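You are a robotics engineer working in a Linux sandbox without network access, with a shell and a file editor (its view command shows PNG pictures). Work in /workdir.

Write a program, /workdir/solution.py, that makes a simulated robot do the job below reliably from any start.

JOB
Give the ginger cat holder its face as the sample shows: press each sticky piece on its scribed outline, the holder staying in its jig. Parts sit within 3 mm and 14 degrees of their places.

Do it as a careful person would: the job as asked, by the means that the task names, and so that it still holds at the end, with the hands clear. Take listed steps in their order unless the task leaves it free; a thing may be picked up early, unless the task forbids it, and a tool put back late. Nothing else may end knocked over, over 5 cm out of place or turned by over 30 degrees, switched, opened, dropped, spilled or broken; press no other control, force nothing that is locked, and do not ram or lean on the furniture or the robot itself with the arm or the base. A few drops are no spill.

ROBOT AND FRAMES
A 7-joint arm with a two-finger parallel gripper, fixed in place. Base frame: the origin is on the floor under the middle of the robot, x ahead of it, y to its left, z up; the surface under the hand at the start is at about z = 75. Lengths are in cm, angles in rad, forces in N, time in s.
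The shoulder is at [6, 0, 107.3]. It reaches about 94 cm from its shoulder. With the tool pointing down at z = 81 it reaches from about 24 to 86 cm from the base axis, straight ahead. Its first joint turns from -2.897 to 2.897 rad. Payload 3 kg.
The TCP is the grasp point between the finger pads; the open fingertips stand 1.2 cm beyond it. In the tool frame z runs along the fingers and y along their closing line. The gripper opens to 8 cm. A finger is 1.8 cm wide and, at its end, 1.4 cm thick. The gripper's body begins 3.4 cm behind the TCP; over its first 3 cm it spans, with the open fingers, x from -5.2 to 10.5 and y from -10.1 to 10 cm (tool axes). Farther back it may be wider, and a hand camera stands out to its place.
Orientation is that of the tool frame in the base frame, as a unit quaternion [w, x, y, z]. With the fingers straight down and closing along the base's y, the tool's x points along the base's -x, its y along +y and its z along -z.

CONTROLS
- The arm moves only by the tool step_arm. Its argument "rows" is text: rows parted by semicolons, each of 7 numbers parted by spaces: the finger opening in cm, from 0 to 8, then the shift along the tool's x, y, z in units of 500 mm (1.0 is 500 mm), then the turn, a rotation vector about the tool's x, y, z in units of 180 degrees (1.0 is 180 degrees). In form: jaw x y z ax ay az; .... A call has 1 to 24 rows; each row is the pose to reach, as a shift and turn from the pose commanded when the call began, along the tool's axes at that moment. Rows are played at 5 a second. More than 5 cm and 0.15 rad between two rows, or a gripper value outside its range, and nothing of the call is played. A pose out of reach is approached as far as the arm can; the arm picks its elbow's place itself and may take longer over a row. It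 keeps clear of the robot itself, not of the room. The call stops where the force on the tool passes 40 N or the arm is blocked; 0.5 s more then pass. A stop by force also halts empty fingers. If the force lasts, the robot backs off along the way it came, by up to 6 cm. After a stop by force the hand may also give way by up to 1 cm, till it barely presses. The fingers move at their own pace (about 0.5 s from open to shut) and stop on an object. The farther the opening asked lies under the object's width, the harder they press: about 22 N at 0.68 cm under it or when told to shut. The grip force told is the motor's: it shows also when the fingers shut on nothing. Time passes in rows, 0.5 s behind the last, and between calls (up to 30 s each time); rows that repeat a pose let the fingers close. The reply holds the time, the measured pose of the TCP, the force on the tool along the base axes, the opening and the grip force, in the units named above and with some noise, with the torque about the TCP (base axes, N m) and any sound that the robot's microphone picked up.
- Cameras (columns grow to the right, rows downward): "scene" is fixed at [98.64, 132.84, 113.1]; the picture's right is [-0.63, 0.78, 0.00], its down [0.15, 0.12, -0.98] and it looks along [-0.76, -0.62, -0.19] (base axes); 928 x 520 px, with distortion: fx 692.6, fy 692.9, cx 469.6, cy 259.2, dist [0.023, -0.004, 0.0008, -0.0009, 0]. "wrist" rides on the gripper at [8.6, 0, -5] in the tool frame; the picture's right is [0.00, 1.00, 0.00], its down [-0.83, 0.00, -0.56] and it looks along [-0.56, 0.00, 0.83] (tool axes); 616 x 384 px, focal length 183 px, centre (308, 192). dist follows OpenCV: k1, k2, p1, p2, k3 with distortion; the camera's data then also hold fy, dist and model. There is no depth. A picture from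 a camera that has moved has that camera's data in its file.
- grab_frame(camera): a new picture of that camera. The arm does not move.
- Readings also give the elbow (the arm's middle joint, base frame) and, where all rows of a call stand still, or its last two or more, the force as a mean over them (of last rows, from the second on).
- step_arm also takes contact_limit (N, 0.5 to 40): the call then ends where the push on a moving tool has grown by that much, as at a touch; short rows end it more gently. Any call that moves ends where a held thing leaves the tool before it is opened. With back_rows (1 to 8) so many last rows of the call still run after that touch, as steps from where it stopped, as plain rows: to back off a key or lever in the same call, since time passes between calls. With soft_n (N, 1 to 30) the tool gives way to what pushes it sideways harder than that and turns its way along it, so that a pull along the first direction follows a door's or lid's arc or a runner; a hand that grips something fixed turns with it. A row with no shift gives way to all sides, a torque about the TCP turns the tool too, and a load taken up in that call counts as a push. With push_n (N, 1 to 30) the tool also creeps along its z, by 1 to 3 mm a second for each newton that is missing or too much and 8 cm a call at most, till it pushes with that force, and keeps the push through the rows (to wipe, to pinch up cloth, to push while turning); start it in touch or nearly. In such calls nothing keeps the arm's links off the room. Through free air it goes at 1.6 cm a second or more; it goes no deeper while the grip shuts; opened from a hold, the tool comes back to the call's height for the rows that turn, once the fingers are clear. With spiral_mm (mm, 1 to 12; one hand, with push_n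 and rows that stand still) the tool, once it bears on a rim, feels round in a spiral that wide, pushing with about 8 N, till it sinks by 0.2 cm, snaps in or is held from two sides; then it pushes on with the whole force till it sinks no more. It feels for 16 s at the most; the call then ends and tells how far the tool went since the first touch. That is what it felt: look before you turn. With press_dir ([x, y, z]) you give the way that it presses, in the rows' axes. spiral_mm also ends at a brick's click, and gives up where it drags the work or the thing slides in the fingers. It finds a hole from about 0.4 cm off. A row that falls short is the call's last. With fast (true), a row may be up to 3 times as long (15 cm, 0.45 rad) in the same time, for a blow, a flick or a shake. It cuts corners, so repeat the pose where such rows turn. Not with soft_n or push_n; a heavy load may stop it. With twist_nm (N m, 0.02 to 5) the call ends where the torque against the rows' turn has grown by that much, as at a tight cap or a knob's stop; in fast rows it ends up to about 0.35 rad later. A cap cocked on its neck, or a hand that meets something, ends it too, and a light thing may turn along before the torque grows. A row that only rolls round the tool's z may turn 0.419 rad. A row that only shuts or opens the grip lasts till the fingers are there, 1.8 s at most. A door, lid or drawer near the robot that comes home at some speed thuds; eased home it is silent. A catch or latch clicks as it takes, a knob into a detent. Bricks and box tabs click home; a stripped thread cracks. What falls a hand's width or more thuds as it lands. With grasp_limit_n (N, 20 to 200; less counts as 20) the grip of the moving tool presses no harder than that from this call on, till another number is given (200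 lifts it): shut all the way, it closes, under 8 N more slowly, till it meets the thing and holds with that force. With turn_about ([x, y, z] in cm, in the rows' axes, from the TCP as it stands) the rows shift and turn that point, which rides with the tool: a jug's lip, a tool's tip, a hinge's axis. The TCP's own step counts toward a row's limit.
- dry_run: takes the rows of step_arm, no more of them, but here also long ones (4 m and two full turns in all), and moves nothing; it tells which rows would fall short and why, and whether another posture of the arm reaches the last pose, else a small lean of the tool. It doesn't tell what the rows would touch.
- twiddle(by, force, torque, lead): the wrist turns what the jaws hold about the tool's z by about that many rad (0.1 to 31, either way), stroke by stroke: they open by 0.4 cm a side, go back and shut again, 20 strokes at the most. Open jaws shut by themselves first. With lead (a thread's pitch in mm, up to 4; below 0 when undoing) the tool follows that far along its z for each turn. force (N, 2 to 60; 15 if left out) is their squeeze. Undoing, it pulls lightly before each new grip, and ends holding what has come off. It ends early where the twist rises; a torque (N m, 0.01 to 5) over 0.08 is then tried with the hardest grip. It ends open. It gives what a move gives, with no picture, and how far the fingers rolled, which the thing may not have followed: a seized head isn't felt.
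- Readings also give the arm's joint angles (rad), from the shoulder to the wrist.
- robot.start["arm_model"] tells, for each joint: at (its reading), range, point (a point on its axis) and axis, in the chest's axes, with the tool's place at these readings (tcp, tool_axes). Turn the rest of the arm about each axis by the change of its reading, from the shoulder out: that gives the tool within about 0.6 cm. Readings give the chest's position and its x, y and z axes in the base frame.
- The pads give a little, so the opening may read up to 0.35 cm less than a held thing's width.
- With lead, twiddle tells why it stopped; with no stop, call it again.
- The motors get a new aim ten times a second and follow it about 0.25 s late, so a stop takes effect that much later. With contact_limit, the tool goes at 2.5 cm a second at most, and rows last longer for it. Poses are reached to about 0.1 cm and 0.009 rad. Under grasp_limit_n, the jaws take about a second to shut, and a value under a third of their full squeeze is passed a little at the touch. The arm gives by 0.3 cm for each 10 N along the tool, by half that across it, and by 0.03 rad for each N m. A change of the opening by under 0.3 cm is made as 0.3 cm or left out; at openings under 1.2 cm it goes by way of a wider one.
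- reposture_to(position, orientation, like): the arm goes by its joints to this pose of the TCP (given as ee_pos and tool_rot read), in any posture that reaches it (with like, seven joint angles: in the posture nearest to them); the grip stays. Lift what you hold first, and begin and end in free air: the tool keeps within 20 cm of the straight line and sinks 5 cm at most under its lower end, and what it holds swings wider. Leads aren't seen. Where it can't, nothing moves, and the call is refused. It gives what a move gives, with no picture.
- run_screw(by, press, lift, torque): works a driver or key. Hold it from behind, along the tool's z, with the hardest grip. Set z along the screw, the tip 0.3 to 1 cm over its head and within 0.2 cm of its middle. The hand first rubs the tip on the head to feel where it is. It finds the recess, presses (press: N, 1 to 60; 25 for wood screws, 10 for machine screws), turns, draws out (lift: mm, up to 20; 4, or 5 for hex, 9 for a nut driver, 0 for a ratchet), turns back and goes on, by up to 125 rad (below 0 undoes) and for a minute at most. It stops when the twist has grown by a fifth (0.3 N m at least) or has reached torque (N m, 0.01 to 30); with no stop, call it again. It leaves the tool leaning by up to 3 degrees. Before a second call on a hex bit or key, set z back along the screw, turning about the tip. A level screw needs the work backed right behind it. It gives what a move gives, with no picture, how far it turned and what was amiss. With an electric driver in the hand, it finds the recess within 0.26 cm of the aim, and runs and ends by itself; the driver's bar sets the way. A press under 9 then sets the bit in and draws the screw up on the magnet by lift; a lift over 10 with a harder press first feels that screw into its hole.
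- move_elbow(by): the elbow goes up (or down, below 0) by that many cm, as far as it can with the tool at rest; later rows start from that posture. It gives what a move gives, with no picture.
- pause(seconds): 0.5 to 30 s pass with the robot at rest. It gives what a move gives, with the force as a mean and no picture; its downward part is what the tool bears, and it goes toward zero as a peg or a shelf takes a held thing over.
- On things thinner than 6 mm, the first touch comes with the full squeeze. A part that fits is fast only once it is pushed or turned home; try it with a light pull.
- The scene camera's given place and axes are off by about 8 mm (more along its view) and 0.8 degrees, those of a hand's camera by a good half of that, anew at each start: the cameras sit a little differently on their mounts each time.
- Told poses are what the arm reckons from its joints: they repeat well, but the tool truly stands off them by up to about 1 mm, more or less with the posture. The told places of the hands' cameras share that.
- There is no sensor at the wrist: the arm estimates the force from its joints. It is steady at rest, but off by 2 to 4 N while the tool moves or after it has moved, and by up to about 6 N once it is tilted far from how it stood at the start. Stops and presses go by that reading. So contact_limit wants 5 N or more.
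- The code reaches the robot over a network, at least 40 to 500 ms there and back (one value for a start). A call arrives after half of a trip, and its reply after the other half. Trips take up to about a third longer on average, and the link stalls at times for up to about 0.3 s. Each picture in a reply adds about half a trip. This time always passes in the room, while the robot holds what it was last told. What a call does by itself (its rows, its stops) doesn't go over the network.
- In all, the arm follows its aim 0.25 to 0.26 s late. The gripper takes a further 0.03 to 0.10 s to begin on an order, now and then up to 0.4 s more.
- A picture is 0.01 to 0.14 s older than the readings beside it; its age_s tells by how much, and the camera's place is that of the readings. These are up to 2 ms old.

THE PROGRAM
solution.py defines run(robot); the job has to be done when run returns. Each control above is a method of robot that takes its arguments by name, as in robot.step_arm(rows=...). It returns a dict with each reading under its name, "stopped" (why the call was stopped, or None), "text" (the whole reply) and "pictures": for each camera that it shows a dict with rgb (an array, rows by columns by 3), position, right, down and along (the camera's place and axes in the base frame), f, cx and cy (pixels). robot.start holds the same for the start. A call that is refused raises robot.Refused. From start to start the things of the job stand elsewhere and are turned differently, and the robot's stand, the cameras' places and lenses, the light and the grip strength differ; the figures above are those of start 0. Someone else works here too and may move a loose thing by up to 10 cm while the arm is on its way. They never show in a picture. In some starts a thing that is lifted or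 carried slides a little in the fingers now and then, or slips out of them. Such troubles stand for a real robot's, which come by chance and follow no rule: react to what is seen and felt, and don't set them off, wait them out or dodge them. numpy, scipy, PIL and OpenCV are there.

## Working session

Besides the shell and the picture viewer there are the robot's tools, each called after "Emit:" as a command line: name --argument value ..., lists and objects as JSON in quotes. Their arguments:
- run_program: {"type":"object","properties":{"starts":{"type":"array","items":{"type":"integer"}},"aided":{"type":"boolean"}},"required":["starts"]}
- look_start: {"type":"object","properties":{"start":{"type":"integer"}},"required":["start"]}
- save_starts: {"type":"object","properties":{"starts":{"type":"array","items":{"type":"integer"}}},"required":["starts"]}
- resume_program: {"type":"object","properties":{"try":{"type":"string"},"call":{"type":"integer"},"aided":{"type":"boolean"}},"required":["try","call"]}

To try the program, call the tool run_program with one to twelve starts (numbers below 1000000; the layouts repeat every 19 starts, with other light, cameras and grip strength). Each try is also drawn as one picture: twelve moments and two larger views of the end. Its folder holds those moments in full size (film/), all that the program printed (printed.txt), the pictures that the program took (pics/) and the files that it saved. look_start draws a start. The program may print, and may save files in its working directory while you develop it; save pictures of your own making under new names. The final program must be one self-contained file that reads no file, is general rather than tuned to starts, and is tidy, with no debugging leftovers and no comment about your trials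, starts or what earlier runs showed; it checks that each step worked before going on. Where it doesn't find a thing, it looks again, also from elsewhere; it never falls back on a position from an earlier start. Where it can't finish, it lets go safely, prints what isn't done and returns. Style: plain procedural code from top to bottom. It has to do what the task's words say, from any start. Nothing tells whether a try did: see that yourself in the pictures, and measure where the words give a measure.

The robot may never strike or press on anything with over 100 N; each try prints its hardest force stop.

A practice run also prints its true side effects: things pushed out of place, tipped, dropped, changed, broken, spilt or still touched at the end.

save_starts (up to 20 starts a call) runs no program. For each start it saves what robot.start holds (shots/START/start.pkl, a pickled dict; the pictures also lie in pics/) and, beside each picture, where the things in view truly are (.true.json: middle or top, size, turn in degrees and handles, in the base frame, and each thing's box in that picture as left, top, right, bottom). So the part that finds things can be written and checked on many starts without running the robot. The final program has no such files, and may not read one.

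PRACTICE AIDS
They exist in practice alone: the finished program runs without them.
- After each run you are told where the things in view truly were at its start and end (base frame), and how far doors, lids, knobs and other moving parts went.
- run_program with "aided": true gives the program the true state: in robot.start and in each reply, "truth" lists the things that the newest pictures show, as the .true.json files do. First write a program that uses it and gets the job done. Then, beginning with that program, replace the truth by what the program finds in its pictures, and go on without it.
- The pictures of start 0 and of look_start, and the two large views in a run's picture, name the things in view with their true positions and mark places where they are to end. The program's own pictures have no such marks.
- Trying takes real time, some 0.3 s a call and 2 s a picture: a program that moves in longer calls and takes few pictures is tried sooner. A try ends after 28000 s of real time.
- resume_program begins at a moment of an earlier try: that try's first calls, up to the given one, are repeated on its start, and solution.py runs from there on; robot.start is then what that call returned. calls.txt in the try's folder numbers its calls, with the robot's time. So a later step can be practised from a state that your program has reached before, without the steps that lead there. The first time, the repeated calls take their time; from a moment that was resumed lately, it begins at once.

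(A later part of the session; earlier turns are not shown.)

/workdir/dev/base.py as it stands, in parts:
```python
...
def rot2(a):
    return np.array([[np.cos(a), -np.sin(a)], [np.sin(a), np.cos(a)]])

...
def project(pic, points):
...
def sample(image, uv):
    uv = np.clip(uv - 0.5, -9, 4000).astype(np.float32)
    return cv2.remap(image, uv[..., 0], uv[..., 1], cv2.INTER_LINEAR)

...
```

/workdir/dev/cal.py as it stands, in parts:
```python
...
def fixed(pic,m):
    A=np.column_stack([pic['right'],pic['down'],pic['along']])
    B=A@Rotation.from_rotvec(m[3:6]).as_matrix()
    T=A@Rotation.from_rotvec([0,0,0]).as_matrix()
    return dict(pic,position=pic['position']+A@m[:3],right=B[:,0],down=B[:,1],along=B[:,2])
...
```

```bash
cd /workdir && cat dev/exp4.py && cat runs/009_start0/printed.txt && ls runs/009_start0 runs/006_start0 && cat runs/006_start0/printed.txt | head -130
```

```text
import pickle
def run(robot):
    log=[]
    try: go(robot,log)
    finally: pickle.dump(log,open('log.pkl','wb'))
def go(robot,log):
    st={'jaw':8.0}; note(st,robot.start)
    def look(tag,name,near):
        g=robot.grab_frame(camera='wrist'); pic=g['pictures']['wrist']
        log.append(dict(tag=tag,pic=pic,truth=g['truth'],p=st['p'],R=st['R'],gap=st['last']['finger_gap']))
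        c=[t for t in g['truth'] if t['name']==name]
        t=min(c,key=lambda t:np.linalg.norm(np.array(t['centre'][:2])-near[:2])) if c else None
        r=st['last'];print(tag,r['ee_pos'],'F',r['force'],'gap',r['finger_gap'],r['grasp_force'],bool(r['stopped']),t and (t['centre'],t['yaw'],t['tilt']))
        return t
    def fine(p,R,jaw=None,step=3):
        move(robot,st,p,R,jaw,step=step,rest=1)
        if np.linalg.norm(st['p']-p)>.05: move(robot,st,p,R,rest=1)
    def jaw(g):
        st['jaw']=g;command(robot,st,'step_arm',rows='%.2f 0 0 0 0 0 0;%.2f 0 0 0 0 0 0'%(g,g))
    def pose(xy,z,a,k,lean):
        R=hand_axes(np.radians(a),np.radians(lean))
        return np.array([*(xy+rot2(np.radians(a))@k),z])-R@[.88,0,1.22],R
    T=robot.start['truth']
    c=np.array([7.24,60.81]);off=np.array([.04,-.09])
    move(robot,st,[22,62,90],hand_axes(0),2.4)
    P={k:[t for t in T if t['name'].endswith(k) or t['name'].startswith(k)] for k in('ear','eye','nose','whisker')}
    def txt(r):
        return ' | '.join(l for l in r['text'].split('\n') if not l.startswith(('tool_rot','joint','elbow','chest','moment','finger','grasp')))
    def hold():
        print('   holder',[(h['centre'],h['yaw'],h['tilt']) for h in log[-1]['truth'] if h['name']=='ginger cat holder'])
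    def press(F,n,g=0):
        r=command(robot,st,'step_arm',rows=';'.join(['%.2f 0 0 0 0 0 0'%g]*n),push_n=F);print('PRESS',F,txt(r))
    def bring(t,a0,xy,a,g0,g1,dz):
        p,R=pose(np.array(t['centre'][:2])+off,76.37+dz,t['yaw']+a0,[.88,0],0)
        move(robot,st,p+3*UP,R,g0);fine(p,R,step=1);jaw(g1);move(robot,st,p+3*UP,R)
        p,R=pose(c+xy,76.22+dz,a,[.88,0],0)
        move(robot,st,p+3*UP,R);fine(p,R,step=.7);return p,R
    # eye on its own side, long press, sideways push
    p,R=bring(P['eye'][0],0,[-1.8,.69],0,2.3,1.0,0);jaw(2.0);move(robot,st,p+.7*UP,R);look('laid','eye patch',p)
    move(robot,st,p+.5*UP,R,0,rest=2);press(12,24);move(robot,st,p+1.2*UP,R);t=look('pressed','eye patch',p);hold()
    p,R=pose(np.array(t['centre'][:2])+off+[1.7,0],76.28,0,[.88,0],0)
    move(robot,st,p+1.1*UP,R,0);fine(p,R,step=.5)
    for k in range(6):
        r=command(robot,st,'step_arm',rows='0 -.002 0 0 0 0 0;0 -.002 0 0 0 0 0;0 -.002 0 0 0 0 0');print('  push',r['ee_pos'],r.get('mean force'),r['stopped'])
    move(robot,st,p,R);move(robot,st,p+1.5*UP,R);look('pushed','eye patch',p);hold()
    # whisker pressed while held, then lifted
    p,R=bring(P['whisker'][3],-180,[2.8,-2.815],-14,1.5,0,.12);press(10,15);move(robot,st,p+.6*UP,R,step=.2,rest=2);look('wh lift','cream whisker',p);hold();print(txt(st['last']))
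    fine(p,R,step=.2);jaw(1.0);move(robot,st,p+.7*UP,R);move(robot,st,p+.4*UP,R,0,rest=2);press(12,15);move(robot,st,p+1*UP,R,1.5);look('wh pressed','cream whisker',p)
    command(robot,st,'pause',seconds=15)
    fine(p-.08*UP,R,step=.4);jaw(.2);move(robot,st,p+.5*UP,R,step=.1,rest=2);look('wh lift2','cream whisker',p);hold();print(txt(st['last']))
    fine(p-.08*UP,R,step=.2);jaw(1.2);move(robot,st,p+2*UP,R)
    # bare holder
    p,R=pose(c+[2,1],76.25,0,[.88,0],0);move(robot,st,p+2*UP,R,0);fine(p,R,step=.5);press(20,12);move(robot,st,p+3*UP,R);look('end','eye patch',p);hold()
laid [5.43, 61.49, 78.13] F [-1.3, 0.0, -1.8] gap 2.02 0.0 False ([5.3, 61.5, 76.4], 0.0, 0)
PRESS 12 clock: 25.6 | ee_pos: [5.47, 61.75, 77.71] | force: [0.7, 1.0, 11.7] | mean force: [0.75, 0.09, 11.45]
pressed [5.43, 61.34, 77.9] F [0.7, 2.7, -1.3] gap 0.0 16.3 False ([5.3, 61.6, 76.4], 0.0, 0)
   holder [([7.2, 60.8, 76.0], 0.0, 0)]
  push [6.94, 61.55, 77.49] [1.57, 0.82, -0.12] None
  push [6.82, 61.49, 77.48] [1.46, 1.21, 0.11] None
  push [6.78, 61.55, 77.49] [1.27, 1.38, 0.47] None
  push [6.75, 61.52, 77.5] [3.6, 1.03, 0.93] None
  push [6.65, 61.5, 77.49] [3.81, 1.65, 0.82] None
  push [6.64, 61.51, 77.5] [3.94, 1.23, 0.81] None
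pushed [7.03, 61.45, 78.96] F [0.4, 0.7, -1.1] gap 0.0 16.4 False ([5.1, 61.6, 76.4], 0.0, 0)
   holder [([7.0, 60.8, 76.0], 0.0, 0)]
PRESS 10 clock: 55.8 | ee_pos: [10.04, 58.07, 77.49] | force: [-0.2, 0.1, 9.1] | mean force: [-0.68, -1.11, 9.57]
wh lift [10.02, 57.87, 77.61] F [-0.3, 1.2, -0.4] gap 0.36 21.5 False ([10.0, 57.9, 76.5], 166.0, 1)
   holder [([7.0, 60.8, 76.0], 0.0, 0)]
clock: 57.7 | ee_pos: [10.02, 57.87, 77.61] | force: [-0.3, 1.2, -0.4] | mean force: [-0.34, 1.23, -0.41]
PRESS 12 clock: 67.0 | ee_pos: [10.08, 58.22, 77.69] | force: [-0.3, 1.2, 11.8] | mean force: [-0.21, 0.6, 11.13]
wh pressed [10.04, 57.75, 77.79] F [-0.9, 0.6, -3.0] gap 1.5 0.1 False ([10.0, 58.3, 76.4], 166.0, 0)
wh lift2 [10.02, 57.99, 78.06] F [-2.0, 0.6, -2.9] gap 0.42 5.7 False ([9.9, 58.1, 77.0], 166.0, 1)
   holder [([7.0, 60.7, 76.0], 0.0, 0)]
clock: 89.4 | ee_pos: [10.02, 57.99, 78.06] | force: [-2.0, 0.6, -2.9] | mean force: [-2.03, 0.64, -2.85]
PRESS 20 clock: 100.2 | ee_pos: [9.21, 61.85, 77.41] | force: [0.6, -8.1, 18.6] | mean force: [0.62, -7.94, 18.21]
end [9.32, 61.77, 79.39] F [-0.4, 1.1, -3.2] gap 0.0 16.8 False ([5.1, 61.6, 76.4], 0.0, 0)
   holder [([7.0, 60.8, 76.0], 0.0, 0)]
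runs/006_start0:
calls.txt
film
film.png
log.pkl
pics
printed.txt
solution.py

runs/009_start0:
calls.txt
film
film.png
log.pkl
pics
printed.txt
solution.py
holder 11.1 [7.26, 62.02, 77.7] F [-0.4, 1.3, -1.0] gap 0.0 17.2 None {'mean force': [-0.43, 1.3, -0.95]}
touch 14.0 [7.25, 61.98, 77.43] F [-0.3, 1.1, -0.9] gap 0.0 17.3 stopped in row 11: the force on the tool changed by as much as was asked; the commanded pose now lies on the row's line, as far along as the tool got {}
pause 15.1 [7.25, 61.99, 77.43] F [-0.3, 1.3, -1.2] gap 0.0 17.2 None {'mean force': [-0.35, 1.22, -1.17]}
more 16.4 [7.23, 62.1, 77.44] F [-0.4, 0.4, 2.6] gap 0.0 17.5 None {'mean force': [-0.35, 0.36, 2.36]}
more 17.6 [7.23, 62.11, 77.44] F [-0.1, -1.6, 5.1] gap 0.0 17.2 None {'mean force': [-0.09, -1.57, 5.17]}
plate 24.3 [29.3, 65.02, 76.99] F [-0.6, 1.9, -1.9] gap 0.0 17.0 None {'mean force': [-0.63, 1.97, -1.89]}
touch 26.8 [29.28, 65.01, 76.79] F [-1.1, 2.2, -1.1] gap 0.0 16.9 stopped in row 9: the force on the tool changed by as much as was asked; the commanded pose now lies on the row's line, as far along as the tool got {}
pause 27.9 [29.29, 65.02, 76.79] F [-0.5, 2.5, -1.6] gap 0.0 17.3 None {'mean force': [-0.65, 2.5, -1.59]}
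more 29.2 [29.29, 65.02, 76.79] F [-1.2, 1.0, 2.4] gap 0.0 16.9 None {'mean force': [-1.15, 1.1, 1.94]}
more 30.4 [29.29, 65.03, 76.79] F [-1.5, -0.1, 4.3] gap 0.0 17.0 None {'mean force': [-1.52, -0.07, 4.37]}
0 down 36.4 [20.75, 65.49, 77.85] F [1.7, 0.0, -2.4] gap 2.41 0.2 None {}
shut 38.0 [20.75, 65.51, 77.87] F [1.8, 0.4, -2.3] gap 0.2 21.7 None {'mean force': [1.79, 0.11, -2.32]}
up 39.5 [20.74, 65.44, 80.91] F [-0.2, 0.7, -1.9] gap 0.2 21.6 None {}
over 42.0 [3.18, 63.61, 80.96] F [-0.2, 1.4, -4.1] gap 0.2 21.8 None {}
set 77.67 47.0 [3.21, 63.66, 78.21] F [0.3, 0.2, 0.1] gap 0.2 22.4 stopped in row 7: the force on the tool changed by as much as was asked; the commanded pose now lies on the row's line, as far along as the tool got {}
open 48.3 [3.06, 63.68, 78.21] F [-0.5, 0.5, -1.8] gap 0.6 0.1 None {'mean force': [-0.4, 0.56, -1.58]}
off 49.4 [3.24, 63.51, 79.15] F [-0.2, -0.9, -1.8] gap 0.6 0.0 None {}
TRUE [([2.9, 63.4, 77.9], 4.0, 103)]
press 77.91 54.3 [2.92, 63.38, 78.13] F [0.7, -1.1, -0.7] gap 0.2 21.7 stopped in row 10: the force on the tool changed by as much as was asked; the commanded pose now lies on the row's line, as far along as the tool got {}
held 56.0 [2.91, 63.39, 78.14] F [0.5, -0.5, -0.7] gap 0.2 21.7 None {'mean force': [0.58, -0.66, -0.73]}
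1 down 63.3 [25.65, 65.25, 78.14] F [1.0, 2.1, 2.8] gap 2.39 0.0 stopped in row 4: the force on the tool changed by as much as was asked; the commanded pose now lies on the row's line, as far along as the tool got {}
shut 64.9 [25.65, 65.24, 78.09] F [0.8, 1.5, -0.1] gap 0.0 17.0 None {'mean force': [0.9, 1.78, 0.65]}
up 66.4 [25.67, 65.17, 80.99] F [-0.3, -0.5, -0.8] gap 0.0 17.5 None {}
over 68.6 [11.25, 63.64, 80.73] F [0.5, 1.9, -3.1] gap 0.0 16.8 None {}
set 77.44 74.7 [11.21, 63.54, 77.44] F [1.0, 1.1, 0.2] gap 0.0 16.9 stopped in row 13: the force on the tool changed by as much as was asked; the commanded pose now lies on the row's line, as far along as the tool got {}
open 75.7 [11.2, 63.57, 77.44] F [0.9, 1.0, -0.3] gap 0.4 0.0 None {'mean force': [1.11, 1.22, 0.1]}
off 77.2 [11.11, 63.64, 78.92] F [1.3, 1.0, -1.2] gap 0.4 0.1 None {}
TRUE []
press 77.68 82.5 [11.17, 63.37, 77.42] F [-0.1, 0.8, 5.9] gap 0.0 17.0 None {}
held 84.1 [11.17, 63.37, 77.42] F [-0.2, 0.8, 5.9] gap 0.0 17.8 None {'mean force': [-0.14, 0.75, 5.91]}
2 down 90.7 [23.07, 69.89, 77.61] F [-1.1, 1.3, -0.9] gap 2.0 0.0 None {}
shut 92.4 [23.07, 69.89, 77.62] F [-0.9, 1.5, -1.0] gap 0.92 21.5 None {'mean force': [-0.97, 1.38, -0.99]}
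up 93.8 [23.05, 69.91, 80.64] F [0.6, 0.0, -1.8] gap 0.92 21.8 None {}
over 96.5 [7.26, 59.46, 80.59] F [0.5, 2.3, -2.4] gap 0.92 22.2 None {}
set 77.44 102.5 [7.2, 59.47, 77.45] F [-0.8, 1.0, -1.7] gap 0.92 21.8 stopped in row 11: the force on the tool changed by as much as was asked; the commanded pose now lies on the row's line, as far along as the tool got {}
open 103.8 [7.21, 59.47, 77.45] F [-0.9, 0.7, -2.5] gap 1.33 0.2 None {'mean force': [-0.95, 0.8, -2.29]}
off 105.1 [7.15, 59.41, 78.91] F [0.2, 1.4, -2.1] gap 1.33 0.1 None {}
TRUE [([6.9, 59.5, 76.4], 0.0, 0)]
press 77.68 110.6 [7.23, 59.61, 77.72] F [-0.4, 1.5, -0.4] gap 0.0 16.2 stopped in row 12: the force on the tool changed by as much as was asked; the commanded pose now lies on the row's line, as far along as the tool got {}
held 112.2 [7.25, 59.62, 77.73] F [-0.6, 2.2, -1.1] gap 0.0 16.5 None {'mean force': [-0.62, 2.06, -1.0]}
3 down 118.2 [19.44, 70.17, 77.66] F [-1.3, 2.7, -2.5] gap 2.3 0.0 None {}
shut 119.8 [19.45, 70.18, 77.67] F [-1.4, 2.2, -2.6] gap 1.14 21.5 None {'mean force': [-1.42, 2.35, -2.59]}
up 121.3 [19.44, 70.17, 80.63] F [-0.6, 2.1, -4.2] gap 1.14 22.1 None {}
over 123.7 [5.56, 61.55, 80.62] F [-0.8, 0.8, -0.3] gap 1.14 22.0 None {}
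set 77.44 129.6 [5.46, 61.5, 77.53] F [-0.8, -0.4, -0.8] gap 1.14 22.2 stopped in row 11: the force on the tool changed by as much as was asked; the commanded pose now lies on the row's line, as far along as the tool got {}
open 130.6 [5.46, 61.5, 77.52] F [-0.9, -0.1, -1.5] gap 1.55 0.0 None {'mean force': [-0.84, -0.12, -1.44]}
off 131.8 [5.4, 61.5, 78.92] F [-1.6, 0.0, -0.5] gap 1.55 0.0 None {}
TRUE [([5.2, 61.6, 76.4], -15.0, 0)]
press 77.68 137.2 [5.42, 61.56, 77.74] F [-0.1, -0.1, 0.0] gap 0.0 17.2 stopped in row 12: the force on the tool changed by as much as was asked; the commanded pose now lies on the row's line, as far along as the tool got {}
held 138.8 [5.42, 61.57, 77.74] F [-0.2, 0.4, -0.7] gap 0.0 17.6 None {'mean force': [-0.21, 0.35, -0.63]}
4 down 146.1 [26.56, 69.6, 77.7] F [-0.8, 0.7, -2.1] gap 2.3 0.1 None {}
shut 147.8 [26.66, 69.58, 77.74] F [-1.1, 0.6, -3.0] gap 1.14 21.7 None {'mean force': [-1.12, 0.62, -2.72]}
up 149.2 [26.59, 69.56, 80.68] F [-1.7, 1.8, -3.1] gap 1.14 22.5 None {}
over 151.9 [9.16, 61.49, 80.68] F [-0.4, 0.8, -3.4] gap 1.14 21.5 None {}
set 77.44 157.6 [9.11, 61.52, 77.53] F [-0.8, 1.8, -1.4] gap 1.14 22.3 stopped in row 11: the force on the tool changed by as much as was asked; the commanded pose now lies on the row's line, as far along as the tool got {}
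open 158.9 [9.11, 61.52, 77.54] F [-0.8, 1.8, -1.6] gap 1.55 0.0 None {'mean force': [-0.79, 1.87, -1.57]}
off 160.2 [9.06, 61.44, 78.91] F [-1.4, 1.0, -2.3] gap 1.55 0.0 None {}
TRUE [([5.2, 61.7, 76.4], -15.0, 0), ([9.0, 61.6, 76.4], 16.0, 0)]
press 77.68 164.7 [9.02, 61.59, 77.72] F [-0.3, 1.1, -0.5] gap 0.0 17.4 stopped in row 13: the force on the tool changed by as much as was asked; the commanded pose now lies on the row's line, as far along as the tool got {}
held 166.3 [9.02, 61.6, 77.72] F [-0.1, 1.6, -1.4] gap 0.0 17.1 None {'mean force': [-0.2, 1.48, -1.28]}
5 down 174.9 [18.52, 60.14, 77.6] F [-1.4, 0.9, -0.9] gap 1.5 0.1 None {}
shut 176.6 [18.52, 60.13, 77.6] F [-1.5, 0.9, -0.8] gap 0.36 22.4 None {'mean force': [-1.45, 0.91, -0.84]}
up 178.0 [18.56, 60.12, 80.63] F [-0.5, 0.4, -2.5] gap 0.36 22.2 None {}
over 181.6 [4.4, 58.02, 80.59] F [-0.7, 1.6, -2.1] gap 0.36 22.0 None {}
set 77.44 187.6 [4.46, 58.02, 77.41] F [-1.2, -0.2, 3.6] gap 0.36 22.1 None {}
open 189.4 [4.45, 58.02, 77.42] F [-1.3, 1.6, -1.4] gap 0.72 0.1 None {'mean force': [-1.27, 1.6, -1.15]}
off 190.8 [4.42, 57.98, 78.68] F [-2.3, 1.6, -1.5] gap 0.72 0.0 None {}
TRUE [([4.5, 58.0, 76.4], -166.0, 0)]
press 77.68 195.1 [4.45, 57.98, 77.72] F [-1.3, 0.0, 0.5] gap 0.0 16.4 stopped in row 12: the force on the tool changed by as much as was asked; the commanded pose now lies on the row's line, as far along as the tool got {}
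held 196.7 [4.45, 58.0, 77.72] F [-1.3, 0.6, 0.0] gap 0.0 16.5 None {'mean force': [-1.35, 0.35, 0.01]}
6 down 205.5 [22.15, 59.83, 77.63] F [0.1, 1.9, -1.4] gap 1.5 0.1 None {}
shut 207.2 [22.15, 59.83, 77.64] F [0.0, 1.8, -1.5] gap 0.36 22.0 None {'mean force': [0.03, 1.88, -1.49]}
up 208.6 [22.15, 59.83, 80.65] F [0.0, 0.4, -1.1] gap 0.36 22.2 None {}
over 211.5 [10.08, 57.99, 80.6] F [-0.7, 0.7, -1.7] gap 0.36 21.7 None {}
set 77.44 217.6 [10.05, 57.97, 77.43] F [-1.0, 1.2, 0.3] gap 0.36 22.0 stopped in row 11: the force on the tool changed by as much as was asked; the commanded pose now lies on the row's line, as far along as the tool got {}
open 218.9 [10.04, 57.97, 77.44] F [-1.2, 1.7, -0.2] gap 0.72 0.1 None {'mean force': [-1.17, 1.56, -0.1]}
off 220.4 [10.1, 57.99, 78.87] F [-1.0, 0.3, -2.3] gap 0.72 0.2 None {}
TRUE [([4.5, 58.1, 76.4], -166.0, 0), ([10.1, 58.0, 76.4], 166.0, 0)]
press 77.68 225.1 [10.01, 57.96, 77.73] F [-1.4, 1.0, -0.8] gap 0.0 16.6 stopped in row 9: the force on the tool changed by as much as was asked; the commanded pose now lies on the row's line, as far along as the tool got {}
held 226.7 [10.01, 57.96, 77.73] F [-1.2, 1.1, -0.7] gap 0.0 16.2 None {'mean force': [-1.33, 1.17, -0.71]}
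7 down 234.7 [25.97, 60.62, 77.91] F [-2.4, 1.5, -0.2] gap 1.5 0.0 None {}
shut 236.4 [25.96, 60.62, 77.91] F [-2.2, 1.5, -0.2] gap 0.36 21.8 None {'mean force': [-2.29, 1.55, -0.16]}
up 237.8 [25.86, 60.59, 80.86] F [-0.8, 1.1, -1.6] gap 0.36 22.1 None {}
over 241.0 [3.19, 59.81, 80.96] F [-1.6, 1.1, -3.0] gap 0.36 22.0 None {}
set 77.67 247.2 [3.15, 59.96, 77.69] F [0.4, 1.0, -1.7] gap 0.36 21.8 stopped in row 12: the force on the tool changed by as much as was asked; the commanded pose now lies on the row's line, as far along as the tool got {}
open 248.6 [3.14, 59.91, 77.64] F [-0.2, 0.9, -2.1] gap 0.72 0.0 None {'mean force': [0.05, 0.82, -2.21]}
off 250.0 [3.15, 59.83, 79.23] F [-0.6, 1.6, -2.9] gap 0.72 0.0 None {}
TRUE [([4.6, 58.0, 76.4], -165.0, 0), ([10.1, 58.0, 76.4], 166.0, 0), ([4.4, 59.7, 76.4], 170.0, 0)]
press 77.91 255.3 [3.78, 59.78, 77.94] F [-0.8, 0.9, -0.5] gap 0.0 16.5 stopped in row 12: the force on the tool changed by as much as was asked; the commanded pose now lies on the row's line, as far along as the tool got {}
held 256.9 [3.78, 59.79, 77.94] F [-0.8, 1.3, -0.7] gap 0.0 16.1 None {'mean force': [-0.8, 1.18, -0.7]}
8 down 264.9 [29.49, 60.74, 77.61] F [0.2, 1.0, -1.0] gap 1.5 0.1 None {}
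shut 266.6 [29.49, 60.74, 77.62] F [0.2, 1.0, -1.0] gap 0.36 21.6 None {'mean force': [0.22, 1.0, -0.96]}
up 268.0 [29.49, 60.71, 80.59] F [0.5, 0.2, -1.4] gap 0.36 22.1 None {}
over 270.9 [11.8, 60.09, 80.63] F [0.2, 1.9, -0.6] gap 0.36 22.3 None {}
set 77.44 277.0 [11.79, 60.04, 77.45] F [-2.4, 0.0, 0.2] gap 0.36 21.7 stopped in row 13: the force on the tool changed by as much as was asked; the commanded pose now lies on the row's line, as far along as the tool got {}
open 278.1 [11.79, 60.04, 77.45] F [-2.1, 0.4, -0.9] gap 0.72 0.1 None {'mean force': [-2.24, 0.43, -0.78]}
off 279.3 [11.76, 59.93, 78.96] F [-0.4, 1.4, -2.7] gap 0.72 0.1 None {}
TRUE [([4.6, 58.0, 76.4], -165.0, 0), ([10.1, 57.9, 76.4], 166.0, 0), ([4.3, 59.7, 76.4], 169.0, 0), ([10.2, 59.7, 76.4], 11.0, 0)]
press 77.68 283.6 [10.25, 59.74, 77.75] F [-0.7, 1.8, -1.2] gap 0.0 16.2 stopped in row 12: the force on the tool changed by as much as was asked; the commanded pose now lies on the row's line, as far along as the tool got {}
held 285.2 [10.24, 59.75, 77.75] F [-0.5, 2.3, -1.8] gap 0.0 16.4 None {'mean force': [-0.46, 2.11, -1.7]}
```

View /workdir/start0/pics/000_wrist.png

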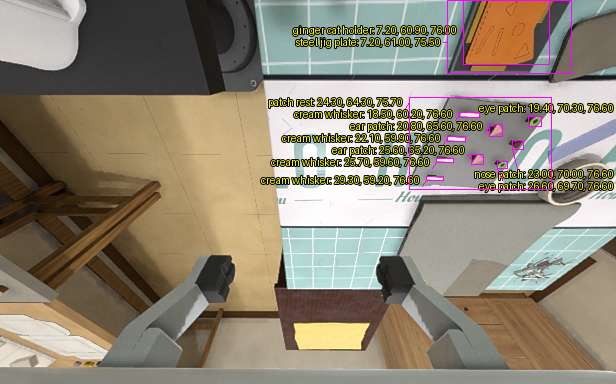

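View /workdir/start0/pics/000_scene.png

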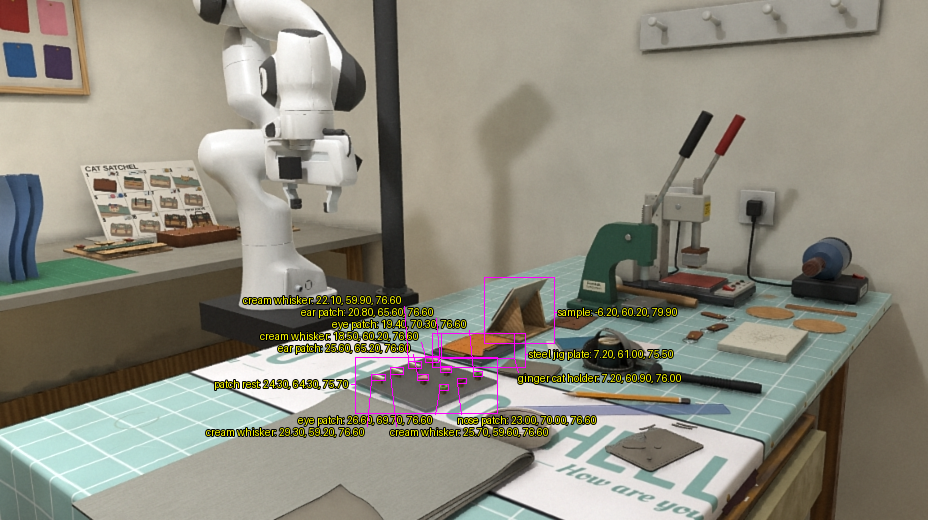

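```bash
cd /workdir && cat mont.py dev/crop.py && python3 -c "
import pickle,cv2,numpy as np
rows=[]
for s in (0,3,7,13):
    log=pickle.load(open(f'runs/004_start{s}/log.pkl','rb'))
    d={l['tag']:l['pic']['rgb'] for l in log}
    rows.append(np.hstack([d['r0'],d['r1'],d['r2']]))
cv2.imwrite('pics/a.png',np.vstack(rows)[...,::-1])
"
```

```text
import sys,cv2,numpy as np
out=sys.argv[1];cols=int(sys.argv[2]);sc=float(sys.argv[3])
ims=[cv2.resize(cv2.imread(f),None,fx=sc,fy=sc,interpolation=cv2.INTER_CUBIC) for f in sys.argv[4:]]
h=max(i.shape[0] for i in ims);w=max(i.shape[1] for i in ims)
ims=[cv2.copyMakeBorder(i,0,h-i.shape[0],0,w-i.shape[1],0) for i in ims]
while len(ims)%cols: ims.append(ims[0]*0)
cv2.imwrite(out,np.vstack([np.hstack(ims[k:k+cols]) for k in range(0,len(ims),cols)]))
import sys,pickle,cv2,numpy as np
log=pickle.load(open(sys.argv[1]+'/log.pkl','rb'));tags=sys.argv[3:];cols=int(sys.argv[2])
ims=[]
for t in tags:
    for l in log:
        if l['tag']==t:
            im=cv2.resize(l['pic']['rgb'][215:305,258:358],None,fx=3.6,fy=3.6,interpolation=cv2.INTER_CUBIC)
            im=np.uint8(255*(im/255.)**.7)
            cv2.putText(im,t,(5,20),0,.7,(255,255,0),2);ims.append(im)
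while len(ims)%cols: ims.append(ims[0]*0)
cv2.imwrite('pics/a.png',np.vstack([np.hstack(ims[k:k+cols]) for k in range(0,len(ims),cols)])[...,::-1])
```

View /workdir/pics/a.png

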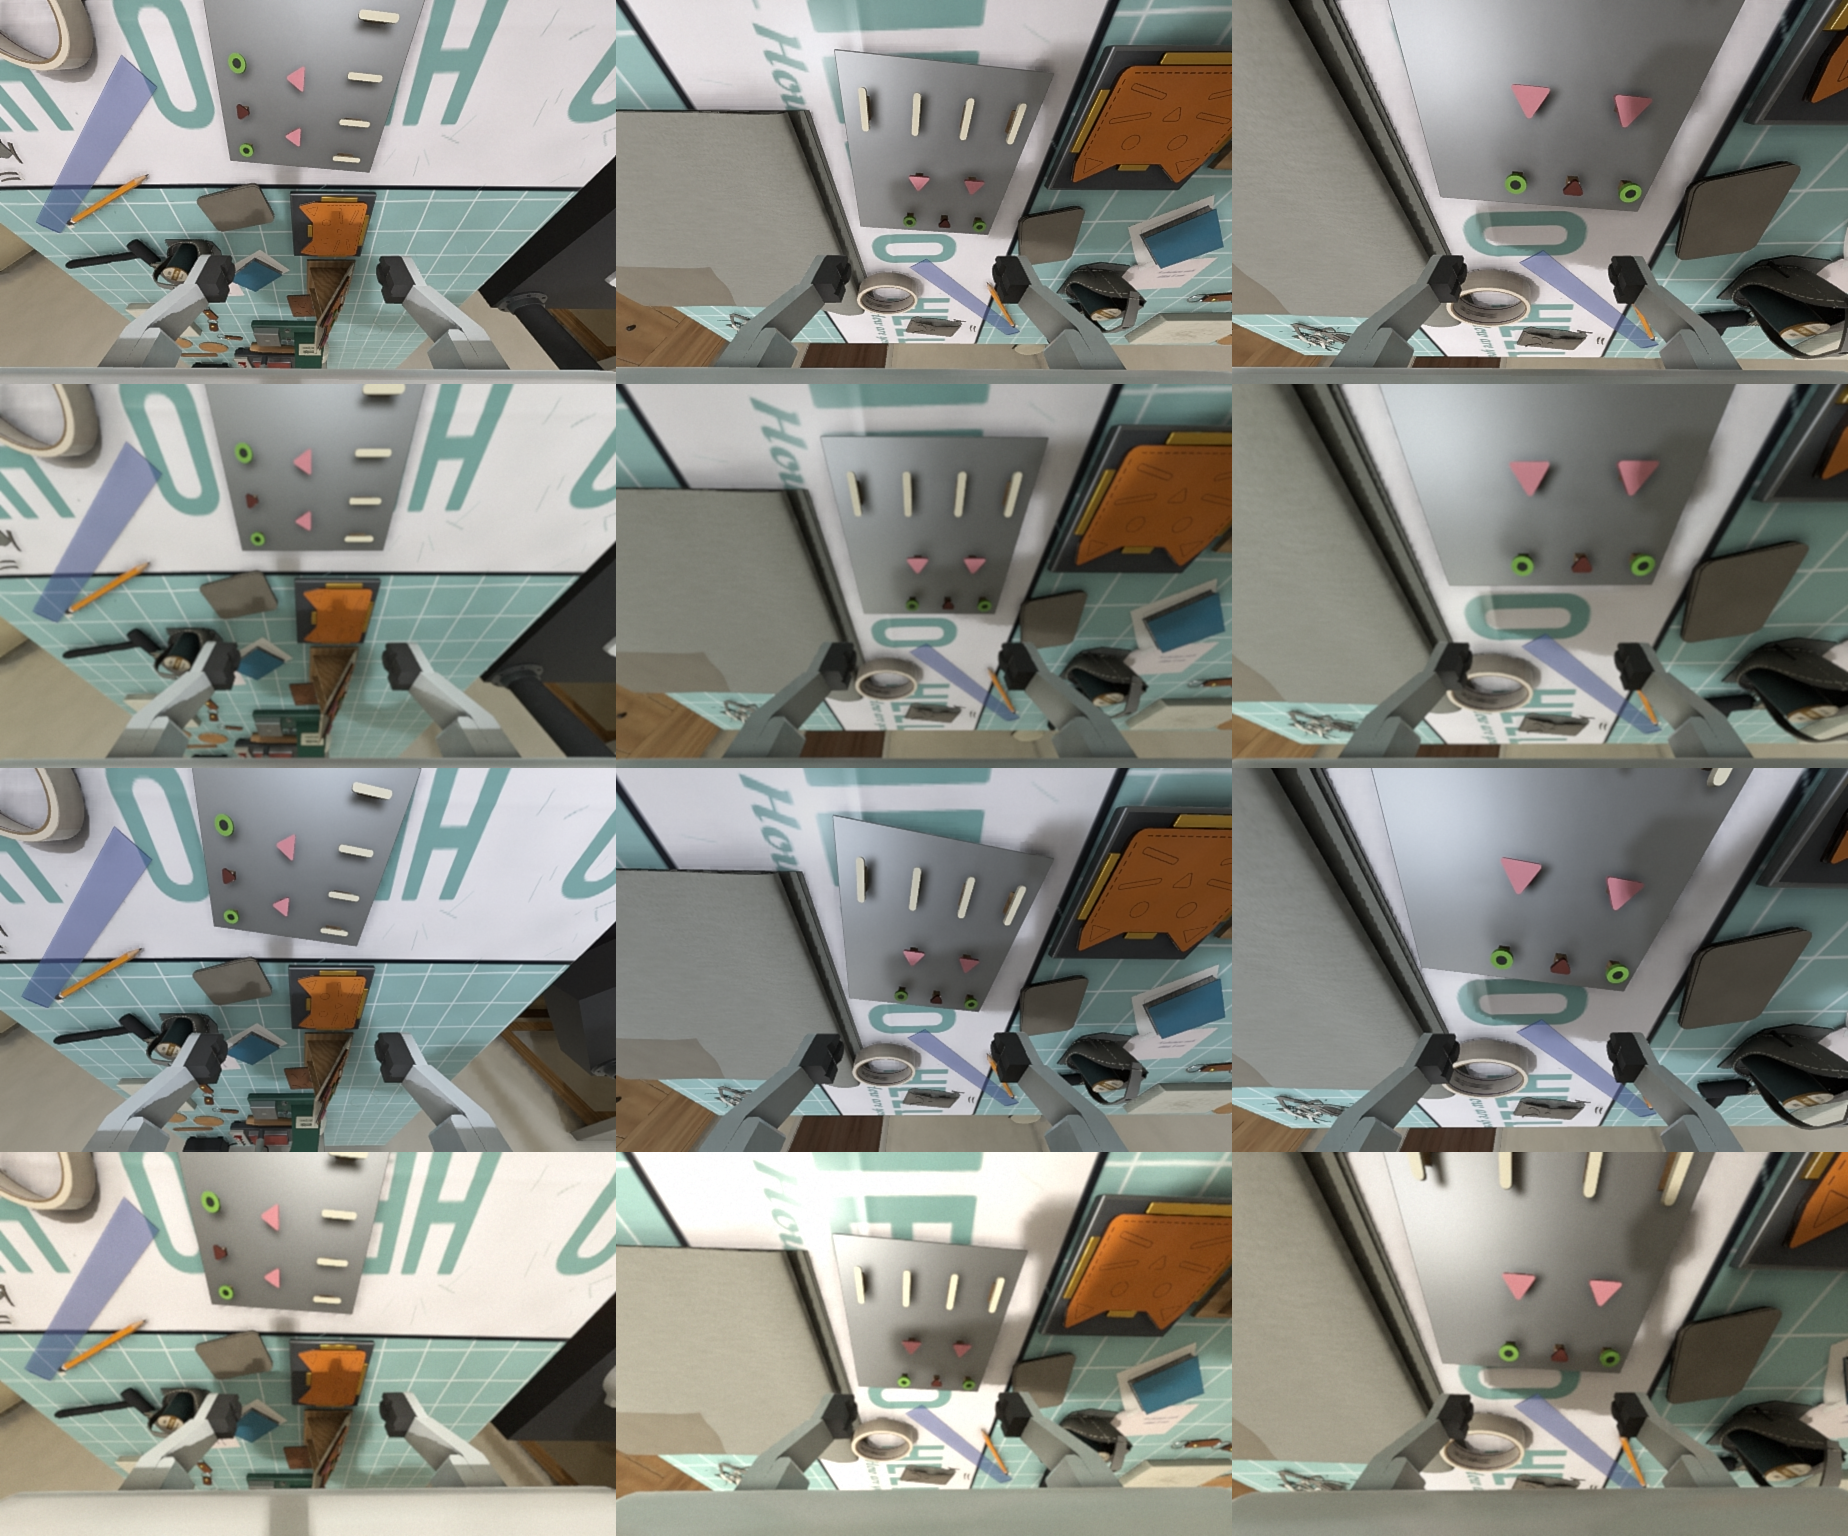

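```bash
cd /workdir && python3 -c "
import pickle,cv2,numpy as np
log=pickle.load(open('runs/006_start0/log.pkl','rb'))
d={l['tag']:l['pic']['rgb'] for l in log}
rows=[]
for i in (2,3,5,7,8):
    rows.append(np.hstack([cv2.resize(d[f'{i}{t}'][140:330,208:408],None,fx=1.8,fy=1.8,interpolation=cv2.INTER_CUBIC) for t in ('hover','shut','over','low','off')]))
cv2.imwrite('pics/a.png',np.vstack(rows)[...,::-1])
cv2.imwrite('pics/b.png',cv2.resize(d['end'],None,fx=2,fy=2,interpolation=cv2.INTER_CUBIC)[...,::-1])
"
```

```text
(no output)
```

View /workdir/pics/a.png

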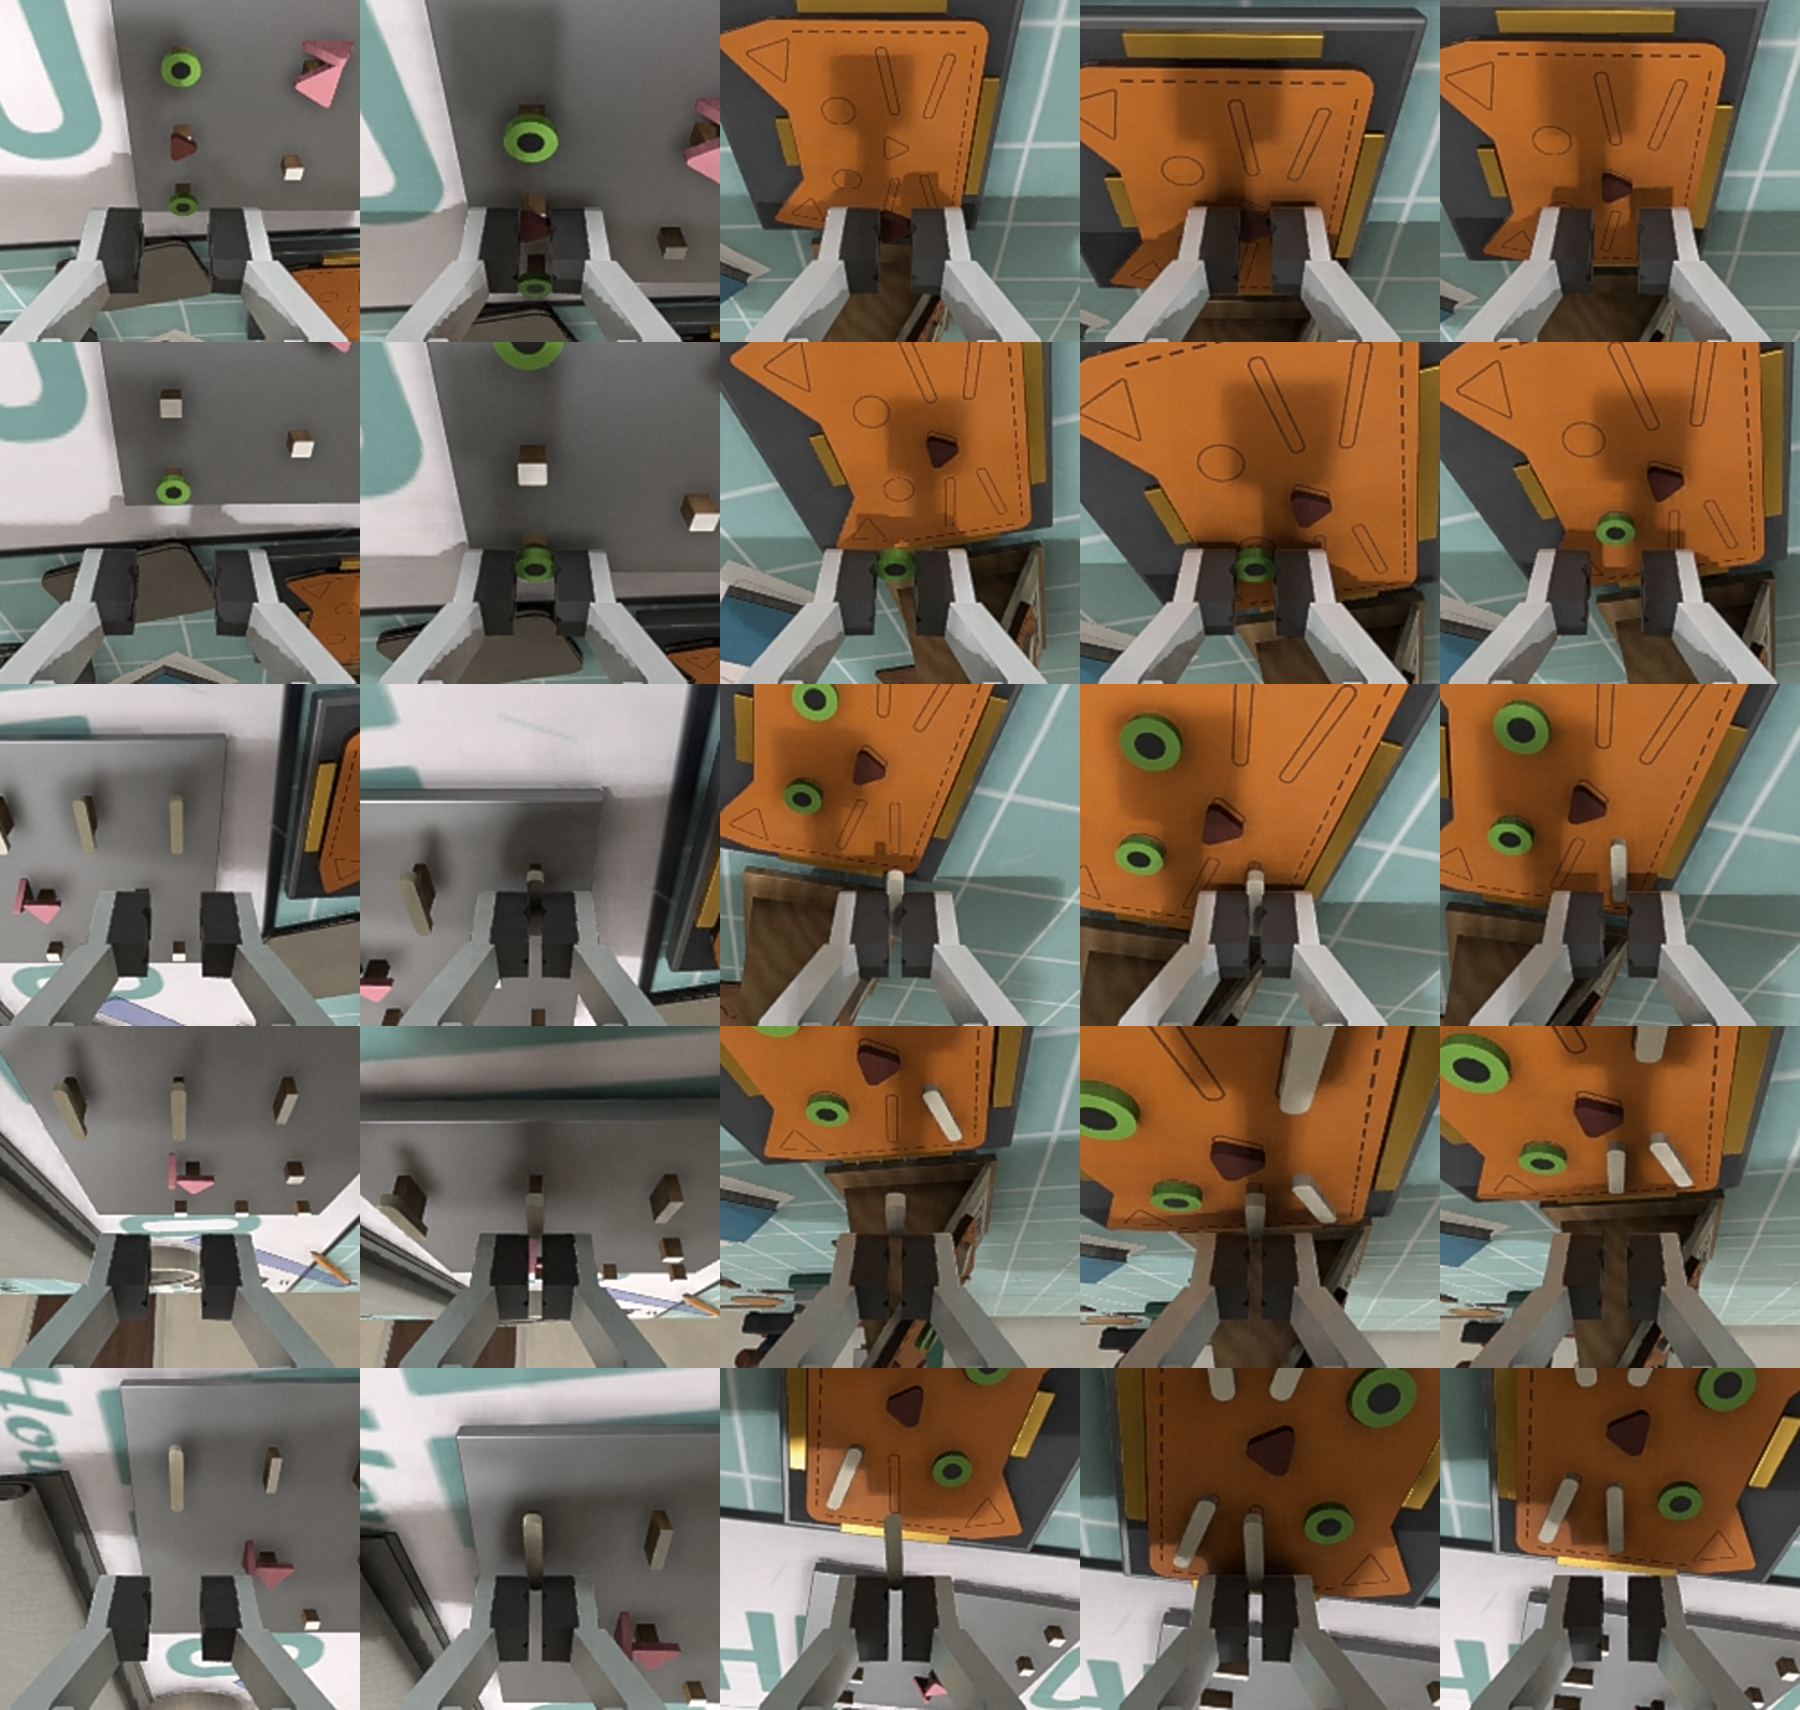

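View /workdir/pics/b.png

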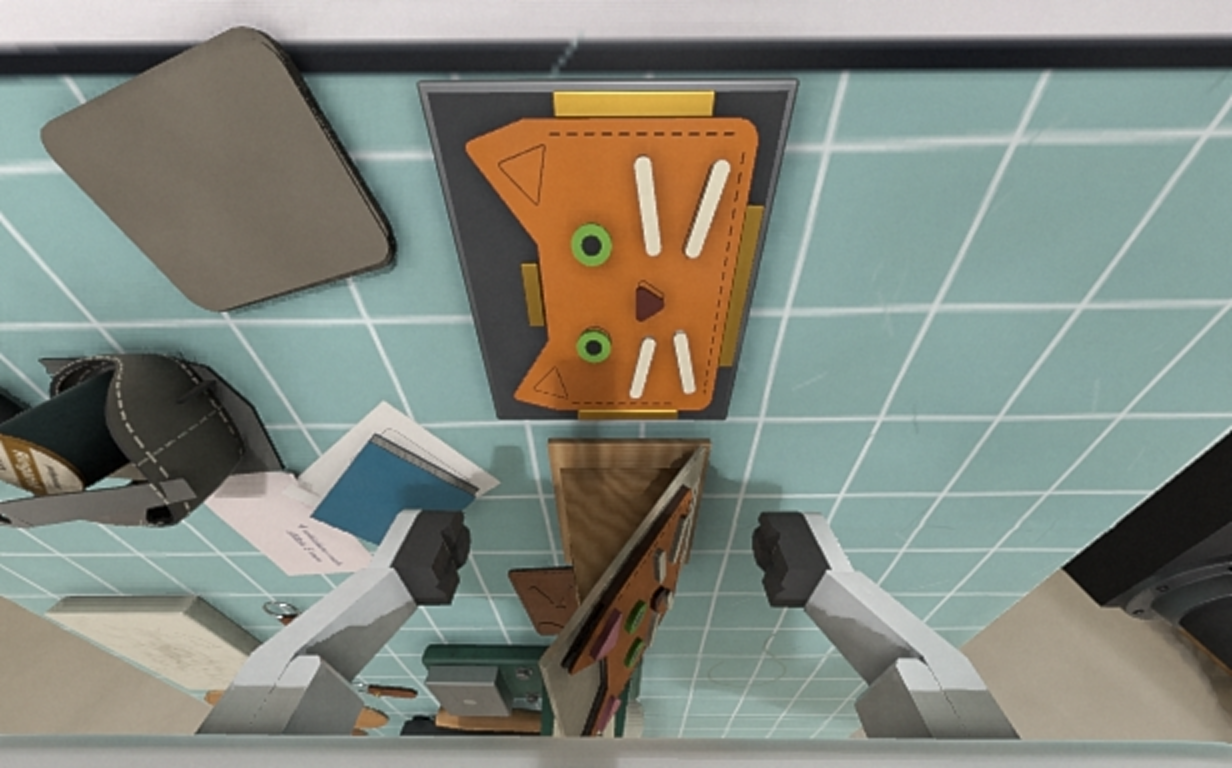

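```bash
cd /workdir && cat > dev/col.py <<'E'
import sys,pickle,glob,json
sys.path.insert(0,'dev')
from cal import *
def stats(pic,truth,off):
    out={}
    for t in truth:
        k=[k for k in('ear','eye','nose','whisker') if t['name'].startswith(k) or t['name'].endswith(k)]
        if not k or t['tilt']>5: continue
        k=k[0];c=np.array(t['centre'],float)+[*off,.1]
        pts={'eye':[(.47,0),(-.47,0),(0,.47),(0,-.47)],'ear':[(0,-.2),(.2,-.3),(-.2,-.3)],'nose':[(0,.1),(.1,.15),(-.1,.15)],'whisker':[(0,0),(.6,0),(-.6,0)]}[k]
        P=np.c_[np.array(pts)@rot2(np.radians(t['yaw'])).T+c[:2],np.full(len(pts),c[2])]
        uv=project(pic,P)
        if uv.min()<3 or uv[:,1].max()>250 or uv[:,0].max()>612: continue
        v=np.median(sample(pic['rgb'],uv[None])[0].astype(float),0)+8
        out.setdefault(k,[]).append([np.log(v[0]/v[1]),np.log(v[2]/v[1]),v[1]])
    return out
for d,cal in [(f'runs/004_start{s}',)*2 for s in(0,3,7,13)]+[('runs/006_start0','runs/004_start0')]:
    log=pickle.load(open(d+'/log.pkl','rb'));m,c,yaw=pickle.load(open(cal+'/cal.pkl','rb'))
    H=[t for l in log for t in l['truth'] if t['name']=='ginger cat holder'][0]
    off=c-H['centre'][:2];A={}
    for l in log:
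        for k,v in stats(fixed(l['pic'],m),l['truth'],off).items(): A.setdefault(k,[]).extend(v)
    print(d,off)
    for k,v in A.items(): print('  ',k,len(v),np.percentile(v,10,0),np.median(v,0),np.percentile(v,90,0))
E
python3 dev/col.py; python3 - <<'E'
import pickle,numpy as np
for s in range(19):
    p=pickle.load(open(f'/workdir/shots/{s}/start.pkl','rb'))['pictures']['wrist']['rgb'].astype(float)+8
    u=np.log(p[...,0]/p[...,1]);v=np.log(p[...,2]/p[...,1]);g=p[...,1]
    m=(abs(u)<.2)&(abs(v)<.25)&(g>np.percentile(g,80))&(p.max(-1)<260)
    print(s,np.round([np.median(u[m]),np.median(v[m]),np.median(g[m])],2),end=' | ')
E
```

```text
runs/004_start0 [0.002 0.014]
   nose 6 [ 0.285 -0.128 48.5  ] [ 0.426 -0.101 61.5  ] [ 0.506 -0.057 80.5  ]
   eye 12 [ -0.262  -0.66  127.85 ] [ -0.216  -0.531 167.25 ] [ -0.127  -0.304 177.45 ]
   ear 12 [  0.363   0.047 105.2  ] [  0.394   0.057 146.   ] [  0.435   0.063 160.   ]
   whisker 20 [  0.025  -0.115 211.8  ] [  0.035  -0.108 220.   ] [  0.041  -0.082 246.1  ]
runs/004_start3 [-0.101  0.102]
   nose 6 [ 0.24  -0.161 45.   ] [ 0.425 -0.119 61.5  ] [ 0.497 -0.082 80.   ]
   eye 12 [ -0.302  -0.69  100.9  ] [ -0.248  -0.582 157.   ] [ -0.155  -0.308 165.6  ]
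   ear 12 [  0.328   0.028 110.4  ] [  0.372   0.04  139.5  ] [  0.395   0.048 150.4  ]
   whisker 19 [  0.014  -0.134 187.8  ] [  0.02   -0.126 210.   ] [  0.026  -0.103 221.2  ]
runs/004_start7 [0.024 0.082]
   nose 6 [ 0.282 -0.096 45.5  ] [ 0.398 -0.06  60.5  ] [ 0.5   -0.015 65.   ]
   eye 12 [ -0.313  -0.691 110.65 ] [ -0.249  -0.53  165.   ] [ -0.221  -0.386 172.7  ]
   ear 12 [  0.347   0.085 106.6  ] [  0.358   0.091 140.   ] [  0.394   0.095 147.8  ]
   whisker 19 [  0.     -0.079 181.4  ] [  0.01   -0.066 213.   ] [  0.014  -0.043 227.6  ]
runs/004_start13 [ 0.067 -0.112]
   nose 7 [ 0.261 -0.188 59.6  ] [ 0.461 -0.154 70.   ] [ 0.563 -0.115 86.6  ]
   eye 12 [ -0.235  -0.722 139.25 ] [ -0.193  -0.609 176.75 ] [ -0.138  -0.393 195.55 ]
   ear 13 [  0.362  -0.044 110.2  ] [  0.391   0.    158.   ] [  0.453   0.    167.6  ]
   whisker 19 [  0.004  -0.155 210.4  ] [  0.038  -0.138 238.   ] [  0.048  -0.114 262.   ]
runs/006_start0 [ 0.002 -0.086]
   nose 27 [ 0.453 -0.185 30.8  ] [ 0.537 -0.154 45.   ] [ 0.573 -0.118 56.4  ]
   eye 43 [-0.29  -0.776 93.6  ] [ -0.266  -0.74  151.5  ] [ -0.213  -0.655 176.   ]
   ear 13 [  0.397   0.054 127.4  ] [  0.405   0.06  145.   ] [  0.422   0.072 157.   ]
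   whisker 65 [  0.037  -0.178 123.   ] [  0.044  -0.117 209.   ] [  0.077  -0.107 235.6  ]
0 [2.00e-02 0.00e+00 2.32e+02] | 1 [ 3.00e-02 -6.00e-02  2.35e+02] | 2 [3.00e-02 2.00e-02 1.87e+02] | 3 [-1.10e-01 -4.00e-02  1.81e+02] | 4 [-3.0e-02 -3.0e-02  1.9e+02] | 5 [-1.10e-01 -6.00e-02  1.99e+02] | 6 [ 4.000e-02 -5.000e-02  2.285e+02] | 7 [-0.00e+00  2.00e-02  2.25e+02] | 8 [-2.0e-02  1.0e-02  1.9e+02] | 9 [ 8.00e-02 -8.00e-02  2.22e+02] | 10 [-8.00e-02 -4.00e-02  1.98e+02] | 11 [ 4.00e-02 -9.00e-02  2.29e+02] | 12 [1.00e-02 0.00e+00 2.19e+02] | 13 [-8.0e-02 -6.0e-02  2.3e+02] | 14 [-1.10e-01 -2.00e-02  1.95e+02] | 15 [ 4.00e-02 -2.00e-02  2.36e+02] | 16 [ 3.00e-02 -6.00e-02  2.08e+02] | 17 [-3.00e-02  3.00e-02  2.24e+02] | 18 [ 2.00e-02 -2.00e-02  2.23e+02] | 
```

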